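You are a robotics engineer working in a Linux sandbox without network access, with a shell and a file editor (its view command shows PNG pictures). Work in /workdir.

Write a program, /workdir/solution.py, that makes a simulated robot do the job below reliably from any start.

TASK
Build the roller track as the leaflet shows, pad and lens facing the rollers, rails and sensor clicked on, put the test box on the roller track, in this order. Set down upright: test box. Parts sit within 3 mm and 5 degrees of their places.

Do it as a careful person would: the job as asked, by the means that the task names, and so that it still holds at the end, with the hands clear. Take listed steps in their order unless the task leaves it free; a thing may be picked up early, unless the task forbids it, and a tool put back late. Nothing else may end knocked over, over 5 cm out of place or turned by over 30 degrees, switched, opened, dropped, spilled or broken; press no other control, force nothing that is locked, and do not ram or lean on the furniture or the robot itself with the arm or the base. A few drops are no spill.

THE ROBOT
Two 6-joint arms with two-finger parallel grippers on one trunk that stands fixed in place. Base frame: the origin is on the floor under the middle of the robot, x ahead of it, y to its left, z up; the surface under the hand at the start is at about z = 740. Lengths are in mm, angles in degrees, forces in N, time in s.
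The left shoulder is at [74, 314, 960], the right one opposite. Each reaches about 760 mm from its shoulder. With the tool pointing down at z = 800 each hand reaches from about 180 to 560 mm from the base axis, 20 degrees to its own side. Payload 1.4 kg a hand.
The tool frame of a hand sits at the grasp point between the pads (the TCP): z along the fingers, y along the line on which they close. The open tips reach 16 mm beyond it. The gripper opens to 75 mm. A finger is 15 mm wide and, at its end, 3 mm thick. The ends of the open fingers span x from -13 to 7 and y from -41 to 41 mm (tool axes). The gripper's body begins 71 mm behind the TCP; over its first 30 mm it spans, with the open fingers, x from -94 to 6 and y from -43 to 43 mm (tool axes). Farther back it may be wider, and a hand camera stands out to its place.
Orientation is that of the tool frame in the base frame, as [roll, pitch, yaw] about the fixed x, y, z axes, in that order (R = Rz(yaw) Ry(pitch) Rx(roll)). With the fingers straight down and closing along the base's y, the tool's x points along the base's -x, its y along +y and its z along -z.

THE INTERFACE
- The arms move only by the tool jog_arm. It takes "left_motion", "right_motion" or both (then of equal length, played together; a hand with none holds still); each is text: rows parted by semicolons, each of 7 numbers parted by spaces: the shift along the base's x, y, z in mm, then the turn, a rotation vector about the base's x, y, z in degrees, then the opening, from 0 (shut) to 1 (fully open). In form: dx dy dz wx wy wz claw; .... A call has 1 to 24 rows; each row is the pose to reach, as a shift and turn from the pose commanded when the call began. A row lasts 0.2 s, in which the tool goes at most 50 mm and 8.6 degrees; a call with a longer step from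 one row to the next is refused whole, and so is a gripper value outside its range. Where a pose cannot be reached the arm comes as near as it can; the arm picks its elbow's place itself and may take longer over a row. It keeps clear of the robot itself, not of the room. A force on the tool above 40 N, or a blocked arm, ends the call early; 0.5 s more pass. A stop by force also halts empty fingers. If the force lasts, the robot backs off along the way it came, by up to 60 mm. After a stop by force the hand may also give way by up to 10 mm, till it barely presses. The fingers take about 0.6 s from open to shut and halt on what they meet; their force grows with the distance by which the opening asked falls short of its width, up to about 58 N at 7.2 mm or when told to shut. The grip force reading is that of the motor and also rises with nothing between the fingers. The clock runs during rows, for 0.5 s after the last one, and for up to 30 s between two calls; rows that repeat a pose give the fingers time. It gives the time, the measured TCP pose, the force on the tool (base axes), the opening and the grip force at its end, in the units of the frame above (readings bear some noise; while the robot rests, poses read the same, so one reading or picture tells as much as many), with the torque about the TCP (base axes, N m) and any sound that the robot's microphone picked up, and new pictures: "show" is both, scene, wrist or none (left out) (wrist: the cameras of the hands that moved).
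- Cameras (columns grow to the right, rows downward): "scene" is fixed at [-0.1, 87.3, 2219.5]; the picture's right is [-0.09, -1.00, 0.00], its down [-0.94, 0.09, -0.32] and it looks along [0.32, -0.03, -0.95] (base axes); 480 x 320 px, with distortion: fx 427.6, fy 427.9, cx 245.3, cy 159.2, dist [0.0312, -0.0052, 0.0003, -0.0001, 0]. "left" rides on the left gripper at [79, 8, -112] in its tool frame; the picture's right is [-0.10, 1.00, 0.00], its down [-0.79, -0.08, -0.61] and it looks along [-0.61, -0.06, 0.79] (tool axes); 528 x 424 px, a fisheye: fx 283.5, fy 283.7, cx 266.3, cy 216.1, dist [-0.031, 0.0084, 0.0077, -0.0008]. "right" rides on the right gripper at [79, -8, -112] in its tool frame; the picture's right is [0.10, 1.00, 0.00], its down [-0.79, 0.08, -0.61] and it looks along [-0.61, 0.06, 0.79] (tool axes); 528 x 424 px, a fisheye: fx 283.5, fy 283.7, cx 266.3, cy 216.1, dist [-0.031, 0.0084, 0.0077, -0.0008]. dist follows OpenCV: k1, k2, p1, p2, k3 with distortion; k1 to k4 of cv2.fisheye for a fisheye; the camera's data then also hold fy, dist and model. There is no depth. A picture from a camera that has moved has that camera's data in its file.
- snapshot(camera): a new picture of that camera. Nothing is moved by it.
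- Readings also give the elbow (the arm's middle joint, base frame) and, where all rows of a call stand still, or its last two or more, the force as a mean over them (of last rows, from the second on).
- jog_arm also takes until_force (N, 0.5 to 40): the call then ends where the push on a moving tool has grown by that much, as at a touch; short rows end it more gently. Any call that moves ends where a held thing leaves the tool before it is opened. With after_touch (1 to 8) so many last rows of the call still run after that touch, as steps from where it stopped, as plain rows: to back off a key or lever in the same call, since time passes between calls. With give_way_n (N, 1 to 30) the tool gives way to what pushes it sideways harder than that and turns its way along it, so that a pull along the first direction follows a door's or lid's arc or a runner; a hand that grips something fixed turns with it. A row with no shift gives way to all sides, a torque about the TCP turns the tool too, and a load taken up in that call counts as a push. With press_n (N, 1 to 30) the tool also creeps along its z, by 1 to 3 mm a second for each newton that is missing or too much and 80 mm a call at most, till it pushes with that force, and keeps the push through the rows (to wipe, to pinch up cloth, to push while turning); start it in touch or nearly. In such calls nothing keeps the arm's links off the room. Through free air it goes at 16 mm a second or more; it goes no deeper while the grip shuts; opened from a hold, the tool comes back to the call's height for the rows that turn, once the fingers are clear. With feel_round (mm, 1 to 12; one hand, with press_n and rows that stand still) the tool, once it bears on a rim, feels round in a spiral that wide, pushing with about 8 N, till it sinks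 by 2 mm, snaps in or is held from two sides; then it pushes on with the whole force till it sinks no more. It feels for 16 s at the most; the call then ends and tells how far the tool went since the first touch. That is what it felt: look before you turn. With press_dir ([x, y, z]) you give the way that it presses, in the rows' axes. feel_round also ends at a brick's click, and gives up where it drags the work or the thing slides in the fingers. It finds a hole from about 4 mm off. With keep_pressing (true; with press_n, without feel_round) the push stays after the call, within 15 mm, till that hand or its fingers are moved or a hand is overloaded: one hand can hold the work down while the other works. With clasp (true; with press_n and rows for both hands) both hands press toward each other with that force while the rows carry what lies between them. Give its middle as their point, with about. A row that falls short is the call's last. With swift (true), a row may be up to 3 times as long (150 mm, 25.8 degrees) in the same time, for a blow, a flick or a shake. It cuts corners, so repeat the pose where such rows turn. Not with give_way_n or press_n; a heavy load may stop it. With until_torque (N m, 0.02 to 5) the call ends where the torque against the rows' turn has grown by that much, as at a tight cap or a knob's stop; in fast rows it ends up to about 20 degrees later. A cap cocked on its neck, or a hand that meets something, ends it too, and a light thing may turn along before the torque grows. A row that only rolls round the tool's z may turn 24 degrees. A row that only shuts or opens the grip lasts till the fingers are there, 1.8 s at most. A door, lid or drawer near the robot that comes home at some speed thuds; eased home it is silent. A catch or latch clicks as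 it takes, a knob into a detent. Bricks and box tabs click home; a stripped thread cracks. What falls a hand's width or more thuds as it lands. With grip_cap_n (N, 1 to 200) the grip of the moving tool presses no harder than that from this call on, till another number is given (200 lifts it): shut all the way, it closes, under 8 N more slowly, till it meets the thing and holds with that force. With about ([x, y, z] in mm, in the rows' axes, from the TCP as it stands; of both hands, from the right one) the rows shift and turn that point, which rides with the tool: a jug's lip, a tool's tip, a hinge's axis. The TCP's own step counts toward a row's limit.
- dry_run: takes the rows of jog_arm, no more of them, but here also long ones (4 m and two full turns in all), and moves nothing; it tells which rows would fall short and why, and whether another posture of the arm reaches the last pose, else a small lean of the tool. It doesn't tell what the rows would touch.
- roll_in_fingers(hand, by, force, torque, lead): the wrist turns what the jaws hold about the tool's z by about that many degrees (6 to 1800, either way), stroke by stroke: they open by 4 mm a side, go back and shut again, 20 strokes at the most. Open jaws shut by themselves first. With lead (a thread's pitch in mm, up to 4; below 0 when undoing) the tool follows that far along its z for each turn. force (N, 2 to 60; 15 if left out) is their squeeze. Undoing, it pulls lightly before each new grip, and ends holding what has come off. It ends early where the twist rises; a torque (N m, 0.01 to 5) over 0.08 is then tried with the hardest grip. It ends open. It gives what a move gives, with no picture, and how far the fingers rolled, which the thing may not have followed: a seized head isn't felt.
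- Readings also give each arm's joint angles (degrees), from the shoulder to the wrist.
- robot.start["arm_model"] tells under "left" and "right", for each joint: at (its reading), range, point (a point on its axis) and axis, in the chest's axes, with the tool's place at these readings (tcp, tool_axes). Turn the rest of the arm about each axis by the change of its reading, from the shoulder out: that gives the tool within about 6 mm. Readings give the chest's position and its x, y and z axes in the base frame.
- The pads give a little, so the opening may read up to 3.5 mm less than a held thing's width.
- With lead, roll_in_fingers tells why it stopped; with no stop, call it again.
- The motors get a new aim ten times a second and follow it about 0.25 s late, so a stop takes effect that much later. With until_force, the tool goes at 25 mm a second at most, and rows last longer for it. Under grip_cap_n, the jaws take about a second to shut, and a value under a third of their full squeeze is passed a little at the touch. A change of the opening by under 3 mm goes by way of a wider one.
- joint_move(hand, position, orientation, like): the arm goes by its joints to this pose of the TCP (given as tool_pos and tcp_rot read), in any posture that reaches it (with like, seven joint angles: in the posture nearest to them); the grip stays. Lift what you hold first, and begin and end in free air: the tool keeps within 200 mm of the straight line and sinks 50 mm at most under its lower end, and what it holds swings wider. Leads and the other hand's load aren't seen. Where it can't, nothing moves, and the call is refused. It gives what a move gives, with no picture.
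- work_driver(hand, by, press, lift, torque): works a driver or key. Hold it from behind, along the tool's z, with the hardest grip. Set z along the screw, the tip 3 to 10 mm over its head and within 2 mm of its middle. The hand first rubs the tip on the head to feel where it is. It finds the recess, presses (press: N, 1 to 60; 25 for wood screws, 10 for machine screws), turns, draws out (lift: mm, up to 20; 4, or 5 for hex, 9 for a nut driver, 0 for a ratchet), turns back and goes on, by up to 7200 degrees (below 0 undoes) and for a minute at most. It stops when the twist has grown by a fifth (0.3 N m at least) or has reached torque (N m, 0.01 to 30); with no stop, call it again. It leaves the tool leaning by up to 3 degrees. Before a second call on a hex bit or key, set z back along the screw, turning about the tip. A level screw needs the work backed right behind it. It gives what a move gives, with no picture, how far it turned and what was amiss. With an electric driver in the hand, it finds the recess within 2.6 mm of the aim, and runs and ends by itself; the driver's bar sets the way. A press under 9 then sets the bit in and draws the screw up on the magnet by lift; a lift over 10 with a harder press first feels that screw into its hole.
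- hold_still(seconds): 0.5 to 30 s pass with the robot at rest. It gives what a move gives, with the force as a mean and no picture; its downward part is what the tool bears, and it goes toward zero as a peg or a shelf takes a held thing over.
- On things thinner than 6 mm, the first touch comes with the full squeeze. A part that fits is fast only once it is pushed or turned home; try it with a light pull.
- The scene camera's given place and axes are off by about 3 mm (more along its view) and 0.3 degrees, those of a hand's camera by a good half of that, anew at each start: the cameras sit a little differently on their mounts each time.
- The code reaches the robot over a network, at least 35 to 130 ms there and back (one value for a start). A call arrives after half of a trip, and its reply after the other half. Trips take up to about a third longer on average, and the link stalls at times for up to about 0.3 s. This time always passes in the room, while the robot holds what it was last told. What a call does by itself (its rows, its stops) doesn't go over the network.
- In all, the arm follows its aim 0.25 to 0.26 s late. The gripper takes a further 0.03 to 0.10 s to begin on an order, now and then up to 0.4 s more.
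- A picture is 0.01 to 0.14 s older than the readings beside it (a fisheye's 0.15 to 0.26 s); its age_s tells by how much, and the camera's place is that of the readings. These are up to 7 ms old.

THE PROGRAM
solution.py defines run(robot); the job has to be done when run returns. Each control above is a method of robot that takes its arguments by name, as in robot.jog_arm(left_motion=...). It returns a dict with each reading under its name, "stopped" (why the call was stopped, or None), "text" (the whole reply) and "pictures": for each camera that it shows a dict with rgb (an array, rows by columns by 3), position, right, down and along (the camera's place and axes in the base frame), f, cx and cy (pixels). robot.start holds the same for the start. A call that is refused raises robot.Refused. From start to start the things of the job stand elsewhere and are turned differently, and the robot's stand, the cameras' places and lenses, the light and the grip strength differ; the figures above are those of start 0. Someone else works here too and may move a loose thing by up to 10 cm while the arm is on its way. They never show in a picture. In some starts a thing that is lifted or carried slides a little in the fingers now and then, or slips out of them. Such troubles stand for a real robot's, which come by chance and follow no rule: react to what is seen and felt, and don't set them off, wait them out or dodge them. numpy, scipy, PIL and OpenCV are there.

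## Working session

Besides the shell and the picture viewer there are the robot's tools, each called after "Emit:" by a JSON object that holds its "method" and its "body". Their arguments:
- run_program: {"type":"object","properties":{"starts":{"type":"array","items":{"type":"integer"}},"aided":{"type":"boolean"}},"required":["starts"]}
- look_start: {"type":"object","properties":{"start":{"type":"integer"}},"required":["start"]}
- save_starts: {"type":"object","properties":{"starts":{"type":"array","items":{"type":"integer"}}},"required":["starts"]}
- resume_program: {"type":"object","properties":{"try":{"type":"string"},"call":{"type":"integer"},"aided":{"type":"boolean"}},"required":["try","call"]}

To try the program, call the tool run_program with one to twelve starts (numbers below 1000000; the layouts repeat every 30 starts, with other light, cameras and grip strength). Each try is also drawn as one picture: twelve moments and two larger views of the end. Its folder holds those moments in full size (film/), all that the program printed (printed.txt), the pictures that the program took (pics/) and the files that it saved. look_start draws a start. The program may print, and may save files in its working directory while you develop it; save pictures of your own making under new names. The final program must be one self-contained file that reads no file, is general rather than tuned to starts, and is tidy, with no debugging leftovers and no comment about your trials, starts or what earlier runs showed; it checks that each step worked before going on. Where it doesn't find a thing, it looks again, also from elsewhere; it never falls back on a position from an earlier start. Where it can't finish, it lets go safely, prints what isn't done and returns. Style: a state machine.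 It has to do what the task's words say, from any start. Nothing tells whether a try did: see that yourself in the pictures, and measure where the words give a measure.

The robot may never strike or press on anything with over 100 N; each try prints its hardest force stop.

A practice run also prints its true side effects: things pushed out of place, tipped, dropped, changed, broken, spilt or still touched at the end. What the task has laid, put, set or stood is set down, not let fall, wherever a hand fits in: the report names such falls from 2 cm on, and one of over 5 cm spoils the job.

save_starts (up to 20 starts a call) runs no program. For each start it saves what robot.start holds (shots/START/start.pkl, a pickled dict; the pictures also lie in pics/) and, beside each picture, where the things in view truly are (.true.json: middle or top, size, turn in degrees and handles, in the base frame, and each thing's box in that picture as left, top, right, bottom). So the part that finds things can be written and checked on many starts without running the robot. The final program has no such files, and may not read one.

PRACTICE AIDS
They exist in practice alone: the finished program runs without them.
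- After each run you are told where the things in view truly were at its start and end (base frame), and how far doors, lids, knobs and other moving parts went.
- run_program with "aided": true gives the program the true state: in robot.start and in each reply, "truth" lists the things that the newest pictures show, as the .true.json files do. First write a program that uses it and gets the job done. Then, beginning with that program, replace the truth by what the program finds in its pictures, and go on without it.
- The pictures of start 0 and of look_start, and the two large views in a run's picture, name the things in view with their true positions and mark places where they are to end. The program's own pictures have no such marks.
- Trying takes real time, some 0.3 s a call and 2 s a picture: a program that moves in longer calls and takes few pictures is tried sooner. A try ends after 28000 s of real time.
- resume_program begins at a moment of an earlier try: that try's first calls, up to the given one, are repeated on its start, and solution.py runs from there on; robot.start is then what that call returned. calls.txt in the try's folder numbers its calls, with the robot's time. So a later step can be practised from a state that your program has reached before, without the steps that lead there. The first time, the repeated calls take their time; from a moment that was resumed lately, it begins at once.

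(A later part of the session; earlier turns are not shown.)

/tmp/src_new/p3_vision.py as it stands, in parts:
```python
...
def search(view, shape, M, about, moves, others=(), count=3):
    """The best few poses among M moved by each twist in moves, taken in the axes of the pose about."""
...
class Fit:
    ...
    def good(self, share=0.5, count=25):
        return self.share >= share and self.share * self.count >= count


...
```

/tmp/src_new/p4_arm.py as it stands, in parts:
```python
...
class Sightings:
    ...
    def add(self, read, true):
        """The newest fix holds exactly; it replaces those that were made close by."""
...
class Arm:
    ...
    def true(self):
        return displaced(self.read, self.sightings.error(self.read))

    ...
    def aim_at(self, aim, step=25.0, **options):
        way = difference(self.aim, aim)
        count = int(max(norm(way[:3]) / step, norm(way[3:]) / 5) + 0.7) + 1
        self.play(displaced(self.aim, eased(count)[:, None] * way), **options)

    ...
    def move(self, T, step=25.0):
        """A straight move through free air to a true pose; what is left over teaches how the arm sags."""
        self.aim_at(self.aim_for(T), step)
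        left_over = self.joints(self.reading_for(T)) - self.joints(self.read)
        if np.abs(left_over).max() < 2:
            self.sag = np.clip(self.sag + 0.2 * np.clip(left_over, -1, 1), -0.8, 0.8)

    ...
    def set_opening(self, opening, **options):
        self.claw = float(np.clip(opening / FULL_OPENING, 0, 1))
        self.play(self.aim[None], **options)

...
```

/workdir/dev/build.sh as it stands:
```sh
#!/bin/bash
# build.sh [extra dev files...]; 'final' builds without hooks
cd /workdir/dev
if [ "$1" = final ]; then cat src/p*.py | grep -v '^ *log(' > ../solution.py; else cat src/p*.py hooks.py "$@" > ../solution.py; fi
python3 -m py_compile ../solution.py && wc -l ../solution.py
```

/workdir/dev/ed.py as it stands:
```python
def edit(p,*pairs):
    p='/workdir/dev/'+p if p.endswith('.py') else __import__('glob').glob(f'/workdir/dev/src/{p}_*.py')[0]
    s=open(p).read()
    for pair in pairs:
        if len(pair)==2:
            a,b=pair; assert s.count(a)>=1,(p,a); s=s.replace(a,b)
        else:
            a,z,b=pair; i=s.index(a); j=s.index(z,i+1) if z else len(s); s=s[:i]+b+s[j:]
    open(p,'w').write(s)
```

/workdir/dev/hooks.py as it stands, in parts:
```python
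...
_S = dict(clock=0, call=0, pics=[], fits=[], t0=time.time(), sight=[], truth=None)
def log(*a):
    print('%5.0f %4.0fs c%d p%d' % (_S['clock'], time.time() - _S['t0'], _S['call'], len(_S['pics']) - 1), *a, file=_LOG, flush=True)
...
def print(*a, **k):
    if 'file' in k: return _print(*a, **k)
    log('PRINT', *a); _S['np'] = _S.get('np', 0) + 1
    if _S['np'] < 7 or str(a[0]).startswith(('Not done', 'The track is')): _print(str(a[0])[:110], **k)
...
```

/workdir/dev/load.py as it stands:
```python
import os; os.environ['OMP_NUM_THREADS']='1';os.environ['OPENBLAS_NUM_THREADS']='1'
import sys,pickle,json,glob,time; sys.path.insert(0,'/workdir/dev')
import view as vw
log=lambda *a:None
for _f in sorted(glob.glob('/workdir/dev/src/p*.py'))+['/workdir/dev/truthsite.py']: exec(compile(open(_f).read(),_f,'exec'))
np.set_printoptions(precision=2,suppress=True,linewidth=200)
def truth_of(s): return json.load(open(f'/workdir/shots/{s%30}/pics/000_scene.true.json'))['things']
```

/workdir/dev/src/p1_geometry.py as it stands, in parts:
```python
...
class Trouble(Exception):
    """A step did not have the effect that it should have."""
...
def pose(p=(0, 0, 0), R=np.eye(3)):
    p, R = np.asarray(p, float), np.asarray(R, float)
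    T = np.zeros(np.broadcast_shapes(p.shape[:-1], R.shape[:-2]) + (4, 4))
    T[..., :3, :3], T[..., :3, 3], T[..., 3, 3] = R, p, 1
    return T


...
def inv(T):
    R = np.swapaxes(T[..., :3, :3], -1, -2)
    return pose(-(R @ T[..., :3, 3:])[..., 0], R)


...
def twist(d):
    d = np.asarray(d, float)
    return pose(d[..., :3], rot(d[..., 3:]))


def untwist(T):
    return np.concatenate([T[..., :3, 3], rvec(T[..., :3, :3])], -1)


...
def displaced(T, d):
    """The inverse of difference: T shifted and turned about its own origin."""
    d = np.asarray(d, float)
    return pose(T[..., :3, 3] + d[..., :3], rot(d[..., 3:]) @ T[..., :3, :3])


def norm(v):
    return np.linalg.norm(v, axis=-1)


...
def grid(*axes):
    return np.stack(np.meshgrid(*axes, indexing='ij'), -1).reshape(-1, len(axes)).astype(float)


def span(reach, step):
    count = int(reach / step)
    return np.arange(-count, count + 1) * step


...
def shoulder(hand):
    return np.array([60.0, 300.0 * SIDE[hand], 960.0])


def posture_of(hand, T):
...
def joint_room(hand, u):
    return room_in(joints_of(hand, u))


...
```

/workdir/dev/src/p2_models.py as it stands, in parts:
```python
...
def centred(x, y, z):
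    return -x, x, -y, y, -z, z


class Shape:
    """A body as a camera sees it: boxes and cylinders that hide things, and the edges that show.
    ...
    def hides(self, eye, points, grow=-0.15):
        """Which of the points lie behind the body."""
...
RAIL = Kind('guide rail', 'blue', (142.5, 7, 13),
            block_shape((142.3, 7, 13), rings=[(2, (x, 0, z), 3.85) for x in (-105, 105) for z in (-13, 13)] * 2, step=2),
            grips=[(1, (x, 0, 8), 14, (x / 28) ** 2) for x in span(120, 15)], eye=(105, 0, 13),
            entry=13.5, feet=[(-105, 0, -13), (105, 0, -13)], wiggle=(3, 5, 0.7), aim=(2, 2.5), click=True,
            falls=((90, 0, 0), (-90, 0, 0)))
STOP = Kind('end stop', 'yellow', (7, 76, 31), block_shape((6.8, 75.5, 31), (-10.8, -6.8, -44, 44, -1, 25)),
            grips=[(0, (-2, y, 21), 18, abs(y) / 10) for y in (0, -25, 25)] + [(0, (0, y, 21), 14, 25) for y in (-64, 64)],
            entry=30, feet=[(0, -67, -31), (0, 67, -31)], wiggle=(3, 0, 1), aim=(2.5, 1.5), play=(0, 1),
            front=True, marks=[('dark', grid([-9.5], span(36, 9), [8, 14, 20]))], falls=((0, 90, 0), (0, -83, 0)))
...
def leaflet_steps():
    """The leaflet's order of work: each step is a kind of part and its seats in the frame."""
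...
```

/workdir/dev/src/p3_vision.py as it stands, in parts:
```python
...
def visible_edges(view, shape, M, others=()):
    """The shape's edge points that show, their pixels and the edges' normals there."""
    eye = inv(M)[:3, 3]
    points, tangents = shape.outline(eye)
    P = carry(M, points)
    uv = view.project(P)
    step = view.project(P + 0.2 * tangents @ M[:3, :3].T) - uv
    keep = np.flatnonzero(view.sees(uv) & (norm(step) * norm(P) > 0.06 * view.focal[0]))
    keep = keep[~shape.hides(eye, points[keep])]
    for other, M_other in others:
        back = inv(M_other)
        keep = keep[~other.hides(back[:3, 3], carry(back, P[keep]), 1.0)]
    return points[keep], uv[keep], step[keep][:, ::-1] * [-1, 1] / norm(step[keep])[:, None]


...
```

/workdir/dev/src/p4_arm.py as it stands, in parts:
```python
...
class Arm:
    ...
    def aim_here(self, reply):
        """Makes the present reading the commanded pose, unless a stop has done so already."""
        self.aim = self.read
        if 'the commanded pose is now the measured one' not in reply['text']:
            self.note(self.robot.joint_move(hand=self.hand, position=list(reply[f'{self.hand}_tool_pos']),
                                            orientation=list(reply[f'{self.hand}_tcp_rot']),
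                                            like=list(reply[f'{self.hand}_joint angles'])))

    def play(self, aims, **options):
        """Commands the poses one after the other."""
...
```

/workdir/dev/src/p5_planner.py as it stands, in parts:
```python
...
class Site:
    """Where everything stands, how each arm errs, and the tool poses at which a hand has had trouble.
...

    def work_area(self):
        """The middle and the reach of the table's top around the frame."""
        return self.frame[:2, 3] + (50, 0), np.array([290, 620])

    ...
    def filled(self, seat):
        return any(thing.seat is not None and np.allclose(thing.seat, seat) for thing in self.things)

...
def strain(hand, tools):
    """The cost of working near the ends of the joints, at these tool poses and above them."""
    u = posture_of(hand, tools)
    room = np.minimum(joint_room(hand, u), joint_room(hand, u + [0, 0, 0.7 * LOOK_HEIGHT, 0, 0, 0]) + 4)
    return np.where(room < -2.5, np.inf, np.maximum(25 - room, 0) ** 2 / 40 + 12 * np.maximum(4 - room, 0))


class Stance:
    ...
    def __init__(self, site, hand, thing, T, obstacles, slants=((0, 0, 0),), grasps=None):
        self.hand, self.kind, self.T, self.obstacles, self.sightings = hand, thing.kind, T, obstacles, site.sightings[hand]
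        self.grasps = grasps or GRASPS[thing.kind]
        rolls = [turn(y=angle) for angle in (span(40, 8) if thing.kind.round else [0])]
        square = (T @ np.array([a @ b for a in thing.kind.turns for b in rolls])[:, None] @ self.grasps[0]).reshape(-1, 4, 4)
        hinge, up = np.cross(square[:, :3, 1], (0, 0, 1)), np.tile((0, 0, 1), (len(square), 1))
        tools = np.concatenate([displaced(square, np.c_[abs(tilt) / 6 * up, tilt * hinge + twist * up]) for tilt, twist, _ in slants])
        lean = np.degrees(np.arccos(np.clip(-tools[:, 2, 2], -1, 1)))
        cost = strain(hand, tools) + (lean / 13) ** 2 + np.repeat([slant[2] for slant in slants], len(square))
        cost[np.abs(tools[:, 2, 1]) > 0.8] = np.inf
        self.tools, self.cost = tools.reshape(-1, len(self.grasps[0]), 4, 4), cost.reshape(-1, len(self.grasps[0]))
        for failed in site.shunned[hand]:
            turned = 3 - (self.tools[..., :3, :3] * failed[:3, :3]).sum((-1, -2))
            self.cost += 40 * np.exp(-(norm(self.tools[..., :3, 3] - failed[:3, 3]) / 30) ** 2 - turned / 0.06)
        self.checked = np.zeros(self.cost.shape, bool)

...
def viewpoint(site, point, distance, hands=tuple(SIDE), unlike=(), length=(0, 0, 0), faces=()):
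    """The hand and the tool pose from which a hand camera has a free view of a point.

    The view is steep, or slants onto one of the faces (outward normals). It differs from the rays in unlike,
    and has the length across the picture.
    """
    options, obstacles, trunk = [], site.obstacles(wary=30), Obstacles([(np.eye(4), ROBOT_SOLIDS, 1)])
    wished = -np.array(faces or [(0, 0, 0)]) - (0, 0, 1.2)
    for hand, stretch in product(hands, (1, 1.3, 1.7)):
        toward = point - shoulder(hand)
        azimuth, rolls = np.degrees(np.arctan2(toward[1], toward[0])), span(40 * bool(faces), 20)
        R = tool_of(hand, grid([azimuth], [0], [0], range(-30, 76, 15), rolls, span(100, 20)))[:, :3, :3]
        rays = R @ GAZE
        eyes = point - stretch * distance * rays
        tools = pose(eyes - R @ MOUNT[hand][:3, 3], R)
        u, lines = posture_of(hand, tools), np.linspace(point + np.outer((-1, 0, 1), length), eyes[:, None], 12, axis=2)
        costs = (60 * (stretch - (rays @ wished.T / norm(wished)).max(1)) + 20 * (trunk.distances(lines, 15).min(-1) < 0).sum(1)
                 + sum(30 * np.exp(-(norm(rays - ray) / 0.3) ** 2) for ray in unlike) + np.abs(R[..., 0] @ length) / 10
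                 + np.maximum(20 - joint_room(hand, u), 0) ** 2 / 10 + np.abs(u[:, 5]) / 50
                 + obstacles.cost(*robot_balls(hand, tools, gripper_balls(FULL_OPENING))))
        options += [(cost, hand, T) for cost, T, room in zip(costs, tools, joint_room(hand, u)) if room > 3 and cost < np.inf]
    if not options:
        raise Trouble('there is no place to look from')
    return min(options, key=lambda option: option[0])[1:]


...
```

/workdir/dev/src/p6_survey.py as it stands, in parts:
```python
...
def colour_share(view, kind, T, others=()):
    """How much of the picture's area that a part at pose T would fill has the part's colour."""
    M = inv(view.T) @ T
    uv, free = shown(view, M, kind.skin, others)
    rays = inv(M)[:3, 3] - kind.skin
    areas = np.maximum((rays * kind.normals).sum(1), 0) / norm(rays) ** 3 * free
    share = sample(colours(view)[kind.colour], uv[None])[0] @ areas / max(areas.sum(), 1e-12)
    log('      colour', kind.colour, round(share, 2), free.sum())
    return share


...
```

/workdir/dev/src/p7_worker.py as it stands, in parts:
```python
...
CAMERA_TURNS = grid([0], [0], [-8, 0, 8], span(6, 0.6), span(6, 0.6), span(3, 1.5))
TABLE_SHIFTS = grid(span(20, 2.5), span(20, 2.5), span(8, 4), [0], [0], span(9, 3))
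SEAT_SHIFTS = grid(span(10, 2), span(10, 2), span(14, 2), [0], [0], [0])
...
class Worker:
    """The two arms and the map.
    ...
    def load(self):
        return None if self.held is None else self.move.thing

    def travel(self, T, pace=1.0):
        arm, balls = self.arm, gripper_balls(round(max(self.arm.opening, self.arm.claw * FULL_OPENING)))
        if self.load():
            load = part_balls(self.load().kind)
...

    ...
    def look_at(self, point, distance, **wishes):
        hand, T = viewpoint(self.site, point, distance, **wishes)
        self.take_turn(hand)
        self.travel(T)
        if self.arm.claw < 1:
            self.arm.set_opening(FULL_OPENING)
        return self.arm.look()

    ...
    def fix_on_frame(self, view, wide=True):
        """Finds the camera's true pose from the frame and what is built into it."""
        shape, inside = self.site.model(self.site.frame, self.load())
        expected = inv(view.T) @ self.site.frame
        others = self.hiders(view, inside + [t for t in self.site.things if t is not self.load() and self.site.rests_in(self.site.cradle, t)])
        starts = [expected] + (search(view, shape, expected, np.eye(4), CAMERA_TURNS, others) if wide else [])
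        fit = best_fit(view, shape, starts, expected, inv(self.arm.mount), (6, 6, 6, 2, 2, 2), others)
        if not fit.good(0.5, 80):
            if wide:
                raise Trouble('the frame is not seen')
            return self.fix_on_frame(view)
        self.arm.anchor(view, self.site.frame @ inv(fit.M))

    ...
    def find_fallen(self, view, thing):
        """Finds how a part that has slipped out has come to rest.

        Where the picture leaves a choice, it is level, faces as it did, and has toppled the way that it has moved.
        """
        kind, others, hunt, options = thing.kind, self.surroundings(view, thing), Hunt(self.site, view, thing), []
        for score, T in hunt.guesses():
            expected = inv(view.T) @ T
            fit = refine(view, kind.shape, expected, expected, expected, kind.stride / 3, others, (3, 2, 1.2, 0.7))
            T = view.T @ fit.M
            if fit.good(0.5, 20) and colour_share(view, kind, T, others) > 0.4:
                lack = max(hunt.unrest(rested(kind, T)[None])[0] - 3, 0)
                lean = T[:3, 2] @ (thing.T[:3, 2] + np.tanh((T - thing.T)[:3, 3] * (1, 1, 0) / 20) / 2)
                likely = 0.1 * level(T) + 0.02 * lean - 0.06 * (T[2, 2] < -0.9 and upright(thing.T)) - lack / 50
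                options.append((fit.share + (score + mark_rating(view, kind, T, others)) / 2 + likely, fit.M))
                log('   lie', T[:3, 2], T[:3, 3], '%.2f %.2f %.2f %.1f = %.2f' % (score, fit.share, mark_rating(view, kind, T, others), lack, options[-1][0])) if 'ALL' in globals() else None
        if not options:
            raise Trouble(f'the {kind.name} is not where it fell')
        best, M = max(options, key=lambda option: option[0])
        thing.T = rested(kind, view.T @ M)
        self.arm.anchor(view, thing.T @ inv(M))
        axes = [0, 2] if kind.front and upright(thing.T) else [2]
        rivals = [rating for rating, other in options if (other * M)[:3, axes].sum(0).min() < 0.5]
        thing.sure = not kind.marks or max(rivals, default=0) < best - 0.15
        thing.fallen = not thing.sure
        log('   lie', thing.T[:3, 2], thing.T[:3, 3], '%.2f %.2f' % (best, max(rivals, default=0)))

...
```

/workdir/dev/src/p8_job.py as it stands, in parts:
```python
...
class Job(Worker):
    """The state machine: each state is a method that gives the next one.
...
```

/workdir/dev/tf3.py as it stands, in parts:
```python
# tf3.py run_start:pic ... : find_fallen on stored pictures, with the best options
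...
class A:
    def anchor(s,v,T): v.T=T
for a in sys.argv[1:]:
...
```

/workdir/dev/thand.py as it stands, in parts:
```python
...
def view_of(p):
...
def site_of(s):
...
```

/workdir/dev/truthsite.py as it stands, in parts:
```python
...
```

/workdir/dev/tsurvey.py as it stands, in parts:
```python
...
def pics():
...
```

```bash
cd /workdir/dev; cat > /tmp/e.py <<'EOF'
from ed import edit
edit('p4',
('''        self.aim = self.read
        if 'the commanded pose is now the measured one' not in reply['text']:
''','''        here = self.read
        if 'the commanded pose is now the measured one' not in reply['text']:
'''),
('''like=list(reply[f'{self.hand}_joint angles'])))
''','''like=list(reply[f'{self.hand}_joint angles'])))
        self.aim = here
'''))
edit('p5',
('''        for failed in site.shunned[hand]:
''','''        self.checked =''',''),
('''        cost = strain(hand, tools) + (lean / 13) ** 2 + np.repeat([slant[2] for slant in slants], len(square))
''','''        cost = strain(hand, tools) + site.aversion(hand, tools) + (lean / 13) ** 2 + np.repeat([s[2] for s in slants], len(square))
'''),
('''    def work_area(self):''','''    def aversion(self, hand, tools):
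        """The cost of tool poses that are like those at which the hand has had trouble."""
        return sum(40 * np.exp(-(norm(tools[:, :3, 3] - T[:3, 3]) / 30) ** 2 - (3 - (tools * T)[:, :3, :3].sum((1, 2))) / 0.06)
                   for T in self.shunned[hand])

    def work_area(self):'''),
('''+ np.abs(u[:, 5]) / 50
''','''+ np.abs(u[:, 5]) / 50 + site.aversion(hand, tools)
                 + np.maximum(200 - norm(eyes - shoulder(hand)), 0) / 4
'''))
edit('p6',
('''    rays = inv(M)[:3, 3] - kind.skin
    areas = np.maximum((rays * kind.normals).sum(1), 0) / norm(rays) ** 3 * free
''','''    eye = inv(M)[:3, 3]
    rays = eye - kind.skin
    areas = np.maximum((rays * kind.normals).sum(1), 0) / norm(rays) ** 3 * (free & ~kind.shape.hides(eye, kind.skin))
'''))
edit('p7',
('''TABLE_SHIFTS =''','''FIRST_CAMERA_TURNS = grid([0], [0], span(16, 16), span(11, 0.6), span(11, 0.6), span(9, 1.5))
TABLE_SHIFTS ='''),
('''        starts = [expected] + (search(view, shape, expected, np.eye(4), CAMERA_TURNS, others) if wide else [])
''','''        turns = CAMERA_TURNS if self.arm.sightings.places else FIRST_CAMERA_TURNS
        starts = [expected] + (search(view, shape, expected, np.eye(4), turns, others) if wide else [])
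'''),
('''        self.travel(T)
        if self.arm.claw < 1:''','''        self.site.shunned[hand].append(T)       # it stays on the list only if the arm does not get there
        self.travel(T)
        self.site.shunned[hand].pop()
        if self.arm.claw < 1:'''),
('''            T = view.T @ fit.M
            if fit.good(0.5, 20) and colour_share(view, kind, T, others) > 0.4:
''','''            T = view.T @ fit.M
            colour = fit.good(0.5, 20) and colour_share(view, kind, T, others)
            if colour > 0.4:
'''),
('''(fit.share + (score + mark_rating''','''(fit.share + colour + (score + mark_rating'''),
('''(score, fit.share, mark_rating''','''(colour, fit.share, mark_rating'''))
EOF
PYTHONPATH=. python3 /tmp/e.py; sed -i 's/^    def anchor(s,v,T): v.T=T/    def anchor(s,v,T): v.T=T\n    sightings=type("S",(),dict(places=[1]))/' tf3.py tfall2.py
(python3 tf3.py 030_30038:49 030_30057:64 029_30041:39 029_30041:42 > /tmp/o1 &  python3 tf3.py 030_30038:73 030_30038:74 030_30057:72 030_30050:38 030_30057:45 030_30057:46 > /tmp/o2; wait); cat /tmp/o1 /tmp/o2 | awk '/ray/{n=0} {n++} n<4||/->/' | cut -c1-150
```

```text
030_30038:49 end stop ray [ 0.46 -0.14 -0.88] in part [ 0.48 -0.05 -0.88] [([299.0, -363.0, 771.0], -11.0, 0)]
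   [-0.02  0.01  1.  ] [ 300.41 -369.98  768.46] 0.99 0.63 0.50 0.0 = 2.49
   [-0.02  0.01  1.  ] [ 300.55 -370.    767.95] 0.85 0.86 0.00 0.0 = 2.33
  -> [0. 0. 1.] [ 300.41 -369.98  771.  ] 2.49 2.33 True
030_30057:64 end stop ray [ 0.29  0.82 -0.5 ] in part [ 0.85  0.16 -0.5 ] []
   [ 0.01 -0.02  1.  ] [556.81 414.   772.11] 0.95 0.70 0.50 0.0 = 2.53
   [ 0.01 -0.03  1.  ] [556.97 414.29 771.89] 0.79 0.86 0.00 0.0 = 2.27
  -> [0. 0. 1.] [556.81 414.   771.  ] 2.53 2.27 True
029_30041:39 end stop ray [ 0.1  -0.17 -0.98] in part [-0.2   0.   -0.98] [([360.0, -293.0, 771.0], 120.0, 0)]
   [ 0.01 -0.01 -1.  ] [ 366.98 -293.41  769.56] 0.99 0.85 0.00 0.0 = 2.36
   [-0.01  0.01  1.  ] [ 366.97 -293.39  769.74] 0.99 0.85 -0.33 0.0 = 2.29
  -> [ 0.01 -0.01 -1.  ] [ 366.98 -293.41  769.56] 2.36 2.29 False
029_30041:42 end stop ray [ 0.36  0.2  -0.91] in part [-0.01 -0.41 -0.91] [([360.0, -293.0, 771.0], 120.0, 0)]
   [ 0.01 -0.03 -1.  ] [ 367.72 -294.02  771.45] 0.97 0.84 0.45 0.0 = 2.55
   [ 0.02 -0.01  1.  ] [ 367.08 -292.51  771.29] 0.97 0.85 0.20 0.0 = 2.54
  -> [ 0.01 -0.03 -1.  ] [ 367.72 -294.02  771.45] 2.55 2.54 False
030_30038:73 photo sensor ray [ 0.25 -0.19 -0.95] in part [ 0.31  0.02 -0.95] [([561.0, -262.0, 765.0], -39.0, 0)]
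   [-0.01 -0.01 -1.  ] [ 559.78 -270.47  766.  ] 0.91 0.86 0.00 0.0 = 2.29
   [0.01 0.01 1.  ] [ 559.72 -270.56  766.02] 0.91 0.86 -0.22 0.0 = 2.28
  -> [-0.01 -0.01 -1.  ] [ 559.78 -270.47  766.  ] 2.29 2.28 False
030_30038:74 photo sensor ray [ 0.22  0.21 -0.95] in part [-0.03  0.32  0.95] [([561.0, -262.0, 765.0], -39.0, 0)]
   [ 0.02 -0.01  1.  ] [ 560.24 -270.38  764.07] 0.94 0.80 0.27 0.0 = 2.45
   [-0.    0.01 -1.  ] [ 560.11 -270.85  765.15] 0.91 0.85 0.00 0.0 = 2.37
  -> [0. 0. 1.] [ 560.24 -270.38  765.  ] 2.45 2.37 False
030_30057:72 photo sensor ray [ 0.77 -0.4  -0.5 ] in part [-0.87 -0.03 -0.5 ] []
   [ 0.3  -0.16 -0.94] [ 602.33 -177.06  765.89] 0.98 0.76 0.00 0.0 = 2.16
   [ 0.94 -0.35  0.06] [ 642.47 -192.94  755.47] 0.91 0.54 0.00 0.0 = 2.02
  -> [ 0.32 -0.16 -0.94] [ 602.7  -177.18  765.9 ] 2.16 2.02 False
030_30050:38 photo sensor ray [-0.06  0.05 -1.  ] in part [ 0.04  0.46 -0.89] [([303.0, -379.0, 749.0], 140.0, 90)]
   [-0.66 -0.75  0.08] [ 305.89 -373.71  750.33] 0.96 0.86 -0.50 0.0 = 2.18
   [ 0.66  0.75 -0.05] [ 305.78 -373.64  750.87] 0.86 0.87 -0.50 0.0 = 2.07
  -> [-0.66 -0.75  0.  ] [ 305.89 -373.71  748.7 ] 2.18 2.07 False
030_30057:45 end stop ray [ 0.19 -0.08 -0.98] in part [-0.67 -0.   -0.75] []
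   [ 0.01 -0.   -1.  ] [ 357.08 -405.26  768.3 ] 0.95 0.86 0.00 0.0 = 2.40
   [-0.01  0.    1.  ] [ 357.05 -405.23  768.59] 0.95 0.86 -0.33 0.0 = 2.26
  -> [ 0.01 -0.   -1.  ] [ 357.08 -405.26  768.3 ] 2.40 2.26 False
030_30057:46 end stop ray [-0.09 -0.12 -0.99] in part [ 0.06 -0.15  0.99] []
   [-0.02  0.01 -1.  ] [ 354.59 -405.07  772.36] 1.00 0.81 0.48 0.0 = 2.66
   [0.02 0.   1.  ] [ 354.71 -405.45  772.48] 1.00 0.82 0.49 0.0 = 2.64
  -> [-0.02  0.01 -1.  ] [ 354.59 -405.07  772.36] 2.66 2.64 False
```

```bash
cd /workdir/dev; cat > tfirst.py <<'EOF'
# first fixes under extra random errors
import load
from thand import *
from multiprocessing import Pool
class A:
    def anchor(s,v,T): v.T=T
    sightings=type("S",(),dict(places=[]))
def f(d):
    cv2.setNumThreads(1); P=pickle.load(open(d+'/pics.pkl','rb')); out=[]; rnd=np.random.default_rng(len(P)); seen=set()
    for p in P[:8]:
        if p['step']!='survey' or 'T0' not in p or p['cam'] in seen: continue
        seen.add(p['cam']); s=p['state']; w=load.Worker.__new__(load.Worker); w.site=site_of(s); w.arm=A(); w.arm.mount=p['mount']; w.held=None; w.move=None
        e=untwist(inv(p['T0'])@p['T']); r=[]
        for k in range(4):
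            a=rnd.normal(size=3); a*=9/norm(a); v=view_of(p); v.T=p['T0'] if k==0 else p['T']@twist(np.r_[rnd.normal(size=3)*8,a])
            try: w.fix_on_frame(v); r.append('%.0f'%norm((v.T-p['T'])[:3,3]))
            except Trouble: r.append('X')
        out.append('%.0fdeg %s'%(norm(e[3:]),','.join(r)))
    return d[-8:]+' '+' | '.join(out)
print(*Pool(2).map(f,sorted(glob.glob('/workdir/runs/028_*')+glob.glob('/workdir/runs/030_*'))),sep='\n')
EOF
time python3 tfirst.py
```

```text
start132 3deg 0,0,0,0 | 6deg 0,1,0,1
start133 3deg 0,1,0,1 | 3deg 0,0,0,1
start134 5deg 0,0,1,1 | 6deg 0,0,1,0
start135 3deg 0,0,0,0 | 6deg 0,1,0,0
start136 5deg 0,0,0,1 | 5deg 0,1,0,1
start137 3deg 0,1,1,1 | 5deg 0,0,0,0
start138 5deg 0,0,1,1 | 3deg 0,0,0,0
start139 3deg 0,0,0,1 | 4deg 0,0,1,1
start140 2deg 0,0,1,0 | 2deg 0,0,0,0
start141 2deg 0,0,0,0 | 4deg 0,0,0,0
start142 2deg 0,0,0,0 | 2deg 0,1,0,0
start152 4deg 0,1,1,1 | 5deg 0,0,0,0
art30033 3deg 0,0,0,0 | 3deg 0,1,0,0
art30038 5deg 0,0,0,1 | 3deg 0,1,0,1
art30044 5deg 0,0,1,0 | 6deg 0,0,0,0
art30050 2deg 0,0,1,0 | 2deg 0,0,1,1
art30055 1deg 0,1,0,0 | 9deg 0,1,1,1
art30057 8deg 0,1,0,0 | 2deg 0,0,1,1
real	4m3.135s
user	5m32.554s
sys	1m18.048s
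```

```bash
cd /workdir/dev; cat > /tmp/e.py <<'EOF'
from ed import edit
edit('p6',
('''        free &= ~Shape([centred(*kind.half)]).hides(inv(M)[:3, 3], points, -0.45)
''','''        free &= ~Shape([centred(*kind.half)]).hides(inv(M)[:3, 3], points, 1.3 if kind is STOP else -0.45)
'''))
EOF
PYTHONPATH=. python3 /tmp/e.py; cat > flip.py <<'EOF'


# practice scenario: no rollers; the first rail is dropped; only the rails are built
_bring, _step = Job.bring, Site.open_step
def _step2(self):
    if _S['start'] < 30000: return _step(self)
    empty = [s for s in dict(leaflet_steps())[RAIL] if not self.filled(s)]
    return (RAIL, empty) if empty else (None, [])
Site.open_step = _step2
_review = Job.review
def _review2(self): return self.finish if _S['start'] >= 30000 else _review(self)
Job.review = _review2
def _bring2(self):
    m = self.move; t = m.thing; arm = self.arm
    if _S['start'] < 30000 or t.kind is not RAIL or 'let' in _S: return _bring(self)
    _S['let'] = 1; rnd = np.random.default_rng(_S['start'] * 7 + 1)
    T = arm.true(); hinge = np.cross(T[:3, 1], (0, 0, 1)); h = rnd.uniform(25, 70)
    A = displaced(T, np.r_[rnd.normal(size=2) * 15, h / 2 - 35, rnd.choice([-1, 1]) * rnd.uniform(10, 30) * hinge])
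    if joint_room(arm.hand, posture_of(arm.hand, A)) < 0: A = T
    log('DROP', t.kind.name, h)
    arm.move(A, 20); arm.claw = (m.width + 7) / 75
    arm.aim_at(pose((*(rnd.normal(size=2) * 15), 25)) @ arm.aim, 10); arm.set_opening(m.width + 14)
    raise Trouble('dropped ' + t.kind.name)
_bring2.__name__ = 'bring'
Job.bring = _bring2
EOF
./build.sh flip.py; rm -rf /tmp/src_031; cp -r src /tmp/src_031
```

```text
2577 ../solution.py
```

Emit:
{"method": "run_program", "body": {"starts": [143,144,145,146,147,148,149,30044,30055,30050], "aided": true}}

```text
start 143: the program ran to its end; ended at 603 s after 384 calls; force stops 0; side effects: none; picture: runs/031_start143/film.png
truly, at the start (base frame, mm): track roller middle [280.0, 279.0, 766.0], turned -175.0 degrees; track roller middle [322.0, 283.0, 766.0], turned -175.0 degrees; track roller middle [406.0, 291.0, 766.0], turned -175.0 degrees; track roller middle [447.0, 295.0, 766.0], turned -175.0 degrees; track roller middle [489.0, 298.0, 766.0], turned -175.0 degrees; brake roller middle [364.0, 287.0, 766.0], turned -175.0 degrees; track roller middle [531.0, 302.0, 766.0], turned -175.0 degrees; end stop middle [538.0, -367.0, 771.0], turned 26.0 degrees; guide rail middle [322.0, -147.0, 753.0], turned -71.0 degrees; guide rail middle [622.0, 62.0, 753.0], turned -87.0 degrees; photo sensor middle [253.0, -336.0, 765.0], turned -66.0 degrees; test box middle [374.0, -398.0, 775.0], turned 56.0 degrees; roller track top [455.0, -41.0, 796.0], turned -90.0 degrees; roller cradle middle [405.0, 291.0, 754.0], turned -85.0 degrees
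truly, at the end (base frame, mm): track roller middle [455.0, 85.0, 784.0], turned -90.0 degrees; track roller middle [454.0, 43.0, 784.0], turned -90.0 degrees; track roller middle [454.0, 1.0, 784.0], turned -90.0 degrees; track roller middle [454.0, -167.0, 784.0], turned -90.0 degrees; track roller middle [454.0, -83.0, 784.0], turned -90.0 degrees; brake roller middle [453.0, -125.0, 784.0], turned -90.0 degrees; track roller middle [454.0, -41.0, 784.0], turned -90.0 degrees; end stop middle [454.0, -200.0, 799.0], turned -90.0 degrees; guide rail middle [522.0, -41.0, 811.0], turned -90.0 degrees; guide rail middle [388.0, -41.0, 811.0], turned -90.0 degrees; photo sensor middle [555.0, -104.0, 823.0], turned -90.0 degrees; test box middle [456.0, -42.0, 831.0], turned 90.0 degrees; roller track top [455.0, -41.0, 796.0], turned -90.0 degrees
The track is built and the test box is on it.

start 144: the program ran to its end; ended at 610 s after 357 calls; force stops 0; side effects: none; picture: runs/031_start144/film.png
truly, at the start (base frame, mm): track roller middle [205.0, 213.0, 766.0], turned 178.0 degrees; track roller middle [247.0, 212.0, 766.0], turned 178.0 degrees; track roller middle [331.0, 209.0, 766.0], turned 178.0 degrees; track roller middle [373.0, 208.0, 766.0], turned 178.0 degrees; track roller middle [415.0, 207.0, 766.0], turned 178.0 degrees; brake roller middle [289.0, 210.0, 766.0], turned 178.0 degrees; track roller middle [457.0, 206.0, 766.0], turned 178.0 degrees; end stop middle [476.0, -414.0, 771.0], turned 168.0 degrees; guide rail middle [378.0, 82.0, 753.0], turned -171.0 degrees; guide rail middle [266.0, -192.0, 753.0], turned -91.0 degrees; photo sensor middle [205.0, -204.0, 765.0], turned -105.0 degrees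; test box middle [321.0, -418.0, 775.0], turned 92.0 degrees; roller track top [405.0, -91.0, 796.0], turned -90.0 degrees; roller cradle middle [330.0, 209.0, 754.0], turned -92.0 degrees; leaflet middle [696.0, -161.0, 873.0], turned -86.0 degrees
truly, at the end (base frame, mm): track roller middle [404.0, 35.0, 784.0], turned 90.0 degrees; track roller middle [404.0, -7.0, 784.0], turned -90.0 degrees; track roller middle [403.0, -217.0, 784.0], turned -90.0 degrees; track roller middle [404.0, -133.0, 784.0], turned -90.0 degrees; track roller middle [404.0, -49.0, 784.0], turned -90.0 degrees; brake roller middle [403.0, -175.0, 784.0], turned 90.0 degrees; track roller middle [404.0, -91.0, 784.0], turned -90.0 degrees; end stop middle [406.0, -251.0, 799.0], turned -90.0 degrees; guide rail middle [338.0, -91.0, 811.0], turned -90.0 degrees; guide rail middle [472.0, -91.0, 811.0], turned -90.0 degrees; photo sensor middle [505.0, -154.0, 823.0], turned -90.0 degrees; test box middle [404.0, -91.0, 831.0], turned -90.0 degrees; roller track top [405.0, -91.0, 796.0], turned -90.0 degrees
The track is built and the test box is on it.

start 145: the program ran to its end; ended at 755 s after 488 calls; force stops 0; side effects: none; picture: runs/031_start145/film.png
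truly, at the start (base frame, mm): track roller middle [422.0, 359.0, 766.0], turned -158.0 degrees; track roller middle [461.0, 375.0, 766.0], turned -158.0 degrees; track roller middle [539.0, 406.0, 766.0], turned -158.0 degrees; track roller middle [578.0, 421.0, 766.0], turned -158.0 degrees; track roller middle [617.0, 437.0, 766.0], turned -158.0 degrees; brake roller middle [500.0, 390.0, 766.0], turned -158.0 degrees; track roller middle [656.0, 452.0, 766.0], turned -158.0 degrees; end stop middle [530.0, -223.0, 771.0], turned -98.0 degrees; guide rail middle [284.0, 45.0, 753.0], turned -89.0 degrees; guide rail middle [347.0, 103.0, 753.0], turned -101.0 degrees; photo sensor middle [531.0, -8.0, 765.0], turned -152.0 degrees; test box middle [418.0, -356.0, 775.0], turned -26.0 degrees; roller track top [505.0, 59.0, 796.0], turned -90.0 degrees; roller cradle middle [538.0, 405.0, 754.0], turned -68.0 degrees
truly, at the end (base frame, mm): track roller middle [503.0, -67.0, 784.0], turned -90.0 degrees; track roller middle [505.0, 17.0, 784.0], turned -90.0 degrees; track roller middle [503.0, 59.0, 784.0], turned -90.0 degrees; track roller middle [504.0, 101.0, 784.0], turned -90.0 degrees; track roller middle [503.0, 143.0, 784.0], turned 90.0 degrees; brake roller middle [503.0, -25.0, 784.0], turned -90.0 degrees; track roller middle [504.0, 185.0, 784.0], turned 90.0 degrees; end stop middle [505.0, -100.0, 799.0], turned -90.0 degrees; guide rail middle [438.0, 59.0, 811.0], turned -90.0 degrees; guide rail middle [572.0, 59.0, 811.0], turned -90.0 degrees; photo sensor middle [605.0, -4.0, 823.0], turned -90.0 degrees; test box middle [504.0, 59.0, 831.0], turned 91.0 degrees
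The track is built and the test box is on it.

start 146: the program ran to its end; ended at 648 s after 409 calls; force stops 0; side effects: none; picture: runs/031_start146/film.png
truly, at the start (base frame, mm): track roller middle [316.0, 236.0, 766.0], turned 178.0 degrees; track roller middle [358.0, 235.0, 766.0], turned 178.0 degrees; track roller middle [442.0, 232.0, 766.0], turned 178.0 degrees; track roller middle [484.0, 231.0, 766.0], turned 178.0 degrees; track roller middle [526.0, 229.0, 766.0], turned 178.0 degrees; brake roller middle [400.0, 233.0, 766.0], turned 178.0 degrees; track roller middle [568.0, 228.0, 766.0], turned 178.0 degrees; end stop middle [469.0, -364.0, 771.0], turned -158.0 degrees; guide rail middle [276.0, -112.0, 753.0], turned -89.0 degrees; guide rail middle [339.0, -90.0, 753.0], turned -89.0 degrees; photo sensor middle [410.0, -221.0, 765.0], turned -44.0 degrees; test box middle [245.0, -376.0, 775.0], turned -91.0 degrees; roller track top [455.0, -41.0, 796.0], turned -90.0 degrees; roller cradle middle [441.0, 232.0, 754.0], turned -92.0 degrees
truly, at the end (base frame, mm): track roller middle [455.0, 43.0, 784.0], turned -90.0 degrees; track roller middle [455.0, -167.0, 784.0], turned -90.0 degrees; track roller middle [454.0, -83.0, 784.0], turned -90.0 degrees; track roller middle [453.0, -41.0, 784.0], turned -90.0 degrees; track roller middle [454.0, 1.0, 784.0], turned -90.0 degrees; brake roller middle [453.0, -125.0, 784.0], turned -90.0 degrees; track roller middle [455.0, 85.0, 784.0], turned 90.0 degrees; end stop middle [457.0, -200.0, 799.0], turned -90.0 degrees; guide rail middle [522.0, -41.0, 811.0], turned -90.0 degrees; guide rail middle [388.0, -41.0, 811.0], turned -90.0 degrees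; photo sensor middle [555.0, -104.0, 823.0], turned -89.0 degrees; test box middle [455.0, -42.0, 831.0], turned 90.0 degrees; roller track top [455.0, -41.0, 796.0], turned -90.0 degrees
The track is built and the test box is on it.

start 147: the program ran to its end; ended at 671 s after 453 calls; force stops 0; side effects: none; picture: runs/031_start147/film.png
truly, at the start (base frame, mm): track roller middle [349.0, 332.0, 766.0], turned 152.0 degrees; track roller middle [387.0, 313.0, 766.0], turned 152.0 degrees; track roller middle [461.0, 274.0, 766.0], turned 152.0 degrees; track roller middle [498.0, 254.0, 766.0], turned 152.0 degrees; track roller middle [536.0, 235.0, 766.0], turned 152.0 degrees; brake roller middle [424.0, 293.0, 766.0], turned 152.0 degrees; track roller middle [573.0, 216.0, 766.0], turned 152.0 degrees; end stop middle [360.0, -401.0, 771.0], turned 159.0 degrees; guide rail middle [268.0, -74.0, 753.0], turned -94.0 degrees; guide rail middle [318.0, -68.0, 753.0], turned -93.0 degrees; photo sensor middle [367.0, -265.0, 765.0], turned 108.0 degrees; test box middle [507.0, -331.0, 775.0], turned 150.0 degrees; roller track top [455.0, -41.0, 796.0], turned -90.0 degrees; roller cradle middle [460.0, 274.0, 754.0], turned -118.0 degrees
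truly, at the end (base frame, mm): track roller middle [455.0, 1.0, 784.0], turned -90.0 degrees; track roller middle [453.0, -167.0, 784.0], turned -90.0 degrees; track roller middle [454.0, -83.0, 784.0], turned -90.0 degrees; track roller middle [455.0, -41.0, 784.0], turned 90.0 degrees; track roller middle [454.0, 43.0, 784.0], turned 90.0 degrees; brake roller middle [453.0, -125.0, 784.0], turned 90.0 degrees; track roller middle [455.0, 85.0, 784.0], turned 90.0 degrees; end stop middle [455.0, -201.0, 799.0], turned -90.0 degrees; guide rail middle [388.0, -41.0, 811.0], turned -90.0 degrees; guide rail middle [522.0, -41.0, 811.0], turned -90.0 degrees; photo sensor middle [555.0, -104.0, 823.0], turned -90.0 degrees; test box middle [454.0, -41.0, 831.0], turned -90.0 degrees; roller track top [455.0, -41.0, 796.0], turned -90.0 degrees
bring: the frame is not seen
The test box is not in its place.
The track is built and the test box is on it.

start 148: the program ran to its end; ended at 736 s after 447 calls; force stops 0; side effects: none; picture: runs/031_start148/film.png
truly, at the start (base frame, mm): track roller middle [327.0, 342.0, 766.0], turned -160.0 degrees; track roller middle [366.0, 356.0, 766.0], turned -160.0 degrees; track roller middle [445.0, 384.0, 766.0], turned -160.0 degrees; track roller middle [485.0, 398.0, 766.0], turned -160.0 degrees; track roller middle [524.0, 412.0, 766.0], turned -160.0 degrees; brake roller middle [406.0, 370.0, 766.0], turned -160.0 degrees; track roller middle [564.0, 426.0, 766.0], turned -160.0 degrees; end stop middle [352.0, -330.0, 771.0], turned 109.0 degrees; guide rail middle [274.0, 46.0, 753.0], turned 86.0 degrees; guide rail middle [480.0, -216.0, 753.0], turned -12.0 degrees; photo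 sensor middle [448.0, 114.0, 765.0], turned 170.0 degrees; test box middle [570.0, -329.0, 775.0], turned 4.0 degrees; roller track top [455.0, 59.0, 796.0], turned -90.0 degrees; roller cradle middle [445.0, 384.0, 754.0], turned -70.0 degrees
truly, at the end (base frame, mm): track roller middle [454.0, -67.0, 784.0], turned -90.0 degrees; track roller middle [455.0, 17.0, 784.0], turned -90.0 degrees; track roller middle [455.0, 59.0, 784.0], turned -90.0 degrees; track roller middle [454.0, 101.0, 784.0], turned -90.0 degrees; track roller middle [455.0, 143.0, 784.0], turned -90.0 degrees; brake roller middle [453.0, -25.0, 784.0], turned -90.0 degrees; track roller middle [455.0, 185.0, 784.0], turned -90.0 degrees; end stop middle [456.0, -100.0, 799.0], turned -90.0 degrees; guide rail middle [522.0, 59.0, 811.0], turned 90.0 degrees; guide rail middle [388.0, 59.0, 811.0], turned 90.0 degrees; photo sensor middle [555.0, -4.0, 823.0], turned -90.0 degrees; test box middle [455.0, 59.0, 831.0], turned 90.0 degrees; roller cradle middle [445.0, 384.0, 754.0], turned -71.0 degrees
The track is built and the test box is on it.

start 149: the program ran to its end; ended at 1085 s after 482 calls; force stops 0; side effects: none; picture: runs/031_start149/film.png
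truly, at the start (base frame, mm): track roller middle [289.0, 465.0, 766.0], turned 167.0 degrees; track roller middle [330.0, 456.0, 766.0], turned 167.0 degrees; track roller middle [412.0, 438.0, 766.0], turned 167.0 degrees; track roller middle [453.0, 429.0, 766.0], turned 167.0 degrees; track roller middle [494.0, 419.0, 766.0], turned 167.0 degrees; brake roller middle [371.0, 447.0, 766.0], turned 167.0 degrees; track roller middle [535.0, 410.0, 766.0], turned 167.0 degrees; end stop middle [452.0, -152.0, 771.0], turned -4.0 degrees; guide rail middle [179.0, 125.0, 753.0], turned -91.0 degrees; guide rail middle [248.0, 113.0, 753.0], turned -75.0 degrees; photo sensor middle [209.0, -151.0, 765.0], turned 66.0 degrees; test box middle [314.0, -155.0, 775.0], turned 23.0 degrees; roller track top [405.0, 109.0, 796.0], turned -90.0 degrees; roller cradle middle [411.0, 438.0, 754.0], turned -103.0 degrees
truly, at the end (base frame, mm): track roller middle [405.0, -17.0, 784.0], turned 90.0 degrees; track roller middle [404.0, 67.0, 784.0], turned 90.0 degrees; track roller middle [404.0, 109.0, 784.0], turned 90.0 degrees; track roller middle [405.0, 151.0, 784.0], turned 90.0 degrees; track roller middle [404.0, 193.0, 784.0], turned 90.0 degrees; brake roller middle [404.0, 25.0, 784.0], turned 90.0 degrees; track roller middle [403.0, 235.0, 784.0], turned 90.0 degrees; end stop middle [404.0, -51.0, 799.0], turned -90.0 degrees; guide rail middle [338.0, 109.0, 811.0], turned -90.0 degrees; guide rail middle [472.0, 109.0, 811.0], turned -90.0 degrees; photo sensor middle [505.0, 46.0, 823.0], turned -90.0 degrees; test box middle [405.0, 109.0, 831.0], turned -90.0 degrees; roller cradle middle [411.0, 438.0, 754.0], turned -103.0 degrees
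The test box is not in its place.
The track is built and the test box is on it.

start 30044: the program ran to its end; ended at 275 s after 138 calls; force stops 0; side effects: none; picture: runs/031_start30044/film.png
truly, at the start (base frame, mm): track roller middle [414.0, 314.0, 766.0], turned -168.0 degrees; track roller middle [455.0, 323.0, 766.0], turned -168.0 degrees; track roller middle [537.0, 340.0, 766.0], turned -168.0 degrees; track roller middle [578.0, 349.0, 766.0], turned -168.0 degrees; track roller middle [619.0, 357.0, 766.0], turned -168.0 degrees; brake roller middle [496.0, 332.0, 766.0], turned -168.0 degrees; track roller middle [660.0, 366.0, 766.0], turned -168.0 degrees; end stop middle [569.0, -292.0, 771.0], turned -92.0 degrees; guide rail middle [248.0, 99.0, 753.0], turned -91.0 degrees; guide rail middle [326.0, 53.0, 753.0], turned -87.0 degrees; photo sensor middle [594.0, -196.0, 765.0], turned -171.0 degrees; test box middle [360.0, -306.0, 775.0], turned 69.0 degrees; roller track top [455.0, 9.0, 796.0], turned -90.0 degrees; roller cradle middle [536.0, 340.0, 754.0], turned -78.0 degrees
truly, at the end (base frame, mm): track roller middle [414.0, 314.0, 766.0], turned -168.0 degrees; track roller middle [455.0, 323.0, 766.0], turned -168.0 degrees; track roller middle [537.0, 340.0, 766.0], turned -168.0 degrees; track roller middle [578.0, 349.0, 766.0], turned -168.0 degrees; track roller middle [619.0, 357.0, 766.0], turned -168.0 degrees; brake roller middle [496.0, 332.0, 766.0], turned -168.0 degrees; track roller middle [660.0, 366.0, 766.0], turned -168.0 degrees; end stop middle [569.0, -292.0, 771.0], turned -92.0 degrees; guide rail middle [388.0, 9.0, 811.0], turned -90.0 degrees; guide rail middle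 [522.0, 9.0, 811.0], turned 90.0 degrees; photo sensor middle [594.0, -196.0, 765.0], turned -171.0 degrees; test box middle [360.0, -306.0, 775.0], turned 69.0 degrees; roller track top [455.0, 9.0, 796.0], turned -90.0 degrees
bring: dropped guide rail
Not done: track roller, track roller, track roller, track roller, track roller, track roller, brake roller, en

start 30055: the program ran to its end; ended at 311 s after 160 calls; force stops 0; side effects: none; picture: runs/031_start30055/film.png
truly, at the start (base frame, mm): track roller middle [422.0, 359.0, 766.0], turned -158.0 degrees; track roller middle [461.0, 375.0, 766.0], turned -158.0 degrees; track roller middle [539.0, 406.0, 766.0], turned -158.0 degrees; track roller middle [578.0, 421.0, 766.0], turned -158.0 degrees; track roller middle [617.0, 437.0, 766.0], turned -158.0 degrees; brake roller middle [500.0, 390.0, 766.0], turned -158.0 degrees; track roller middle [656.0, 452.0, 766.0], turned -158.0 degrees; end stop middle [530.0, -223.0, 771.0], turned -98.0 degrees; guide rail middle [284.0, 45.0, 753.0], turned -89.0 degrees; guide rail middle [347.0, 103.0, 753.0], turned -101.0 degrees; photo sensor middle [531.0, -8.0, 765.0], turned -152.0 degrees; test box middle [418.0, -356.0, 775.0], turned -26.0 degrees; roller track top [505.0, 59.0, 796.0], turned -90.0 degrees; roller cradle middle [538.0, 405.0, 754.0], turned -68.0 degrees
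truly, at the end (base frame, mm): track roller middle [422.0, 359.0, 766.0], turned -158.0 degrees; track roller middle [461.0, 375.0, 766.0], turned -158.0 degrees; track roller middle [539.0, 406.0, 766.0], turned -158.0 degrees; track roller middle [578.0, 421.0, 766.0], turned -158.0 degrees; track roller middle [617.0, 437.0, 766.0], turned -158.0 degrees; brake roller middle [500.0, 390.0, 766.0], turned -158.0 degrees; track roller middle [656.0, 452.0, 766.0], turned -158.0 degrees; end stop middle [530.0, -223.0, 771.0], turned -98.0 degrees; guide rail middle [438.0, 59.0, 811.0], turned -90.0 degrees; guide rail middle [572.0, 59.0, 811.0], turned 90.0 degrees; photo sensor middle [350.0, -140.0, 765.0], turned 180.0 degrees; test box middle [418.0, -356.0, 775.0], turned -26.0 degrees; roller track top [505.0, 59.0, 796.0], turned -90.0 degrees
bring: dropped guide rail
find_pins: the rail does not find its pins
Not done: track roller, track roller, track roller, track roller, track roller, track roller, brake roller, en

start 30050: the program ran to its end; ended at 292 s after 144 calls; force stops 0; side effects: none; picture: runs/031_start30050/film.png
truly, at the start (base frame, mm): track roller middle [298.0, 452.0, 766.0], turned 155.0 degrees; track roller middle [336.0, 434.0, 766.0], turned 155.0 degrees; track roller middle [412.0, 398.0, 766.0], turned 155.0 degrees; track roller middle [450.0, 381.0, 766.0], turned 155.0 degrees; track roller middle [489.0, 363.0, 766.0], turned 155.0 degrees; brake roller middle [374.0, 416.0, 766.0], turned 155.0 degrees; track roller middle [527.0, 345.0, 766.0], turned 155.0 degrees; end stop middle [445.0, -366.0, 771.0], turned 127.0 degrees; guide rail middle [227.0, 69.0, 753.0], turned 92.0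 degrees; guide rail middle [290.0, 92.0, 753.0], turned -100.0 degrees; photo sensor middle [262.0, -323.0, 765.0], turned 90.0 degrees; test box middle [433.0, -242.0, 775.0], turned 170.0 degrees; roller track top [455.0, 59.0, 796.0], turned -90.0 degrees; roller cradle middle [412.0, 399.0, 754.0], turned -115.0 degrees
truly, at the end (base frame, mm): track roller middle [298.0, 452.0, 766.0], turned 155.0 degrees; track roller middle [336.0, 434.0, 766.0], turned 155.0 degrees; track roller middle [412.0, 398.0, 766.0], turned 155.0 degrees; track roller middle [450.0, 381.0, 766.0], turned 155.0 degrees; track roller middle [489.0, 363.0, 766.0], turned 155.0 degrees; brake roller middle [374.0, 416.0, 766.0], turned 155.0 degrees; track roller middle [527.0, 345.0, 766.0], turned 155.0 degrees; end stop middle [445.0, -366.0, 771.0], turned 127.0 degrees; guide rail middle [388.0, 59.0, 811.0], turned 90.0 degrees; guide rail middle [522.0, 59.0, 811.0], turned -90.0 degrees; photo sensor middle [262.0, -323.0, 765.0], turned 90.0 degrees; test box middle [433.0, -242.0, 775.0], turned 170.0 degrees; roller track top [455.0, 59.0, 796.0], turned -90.0 degrees; roller cradle middle [412.0, 399.0, 754.0], turned -115.0 degrees
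bring: dropped guide rail
Not done: track roller, track roller, track roller, track roller, track roller, track roller, brake roller, en
```

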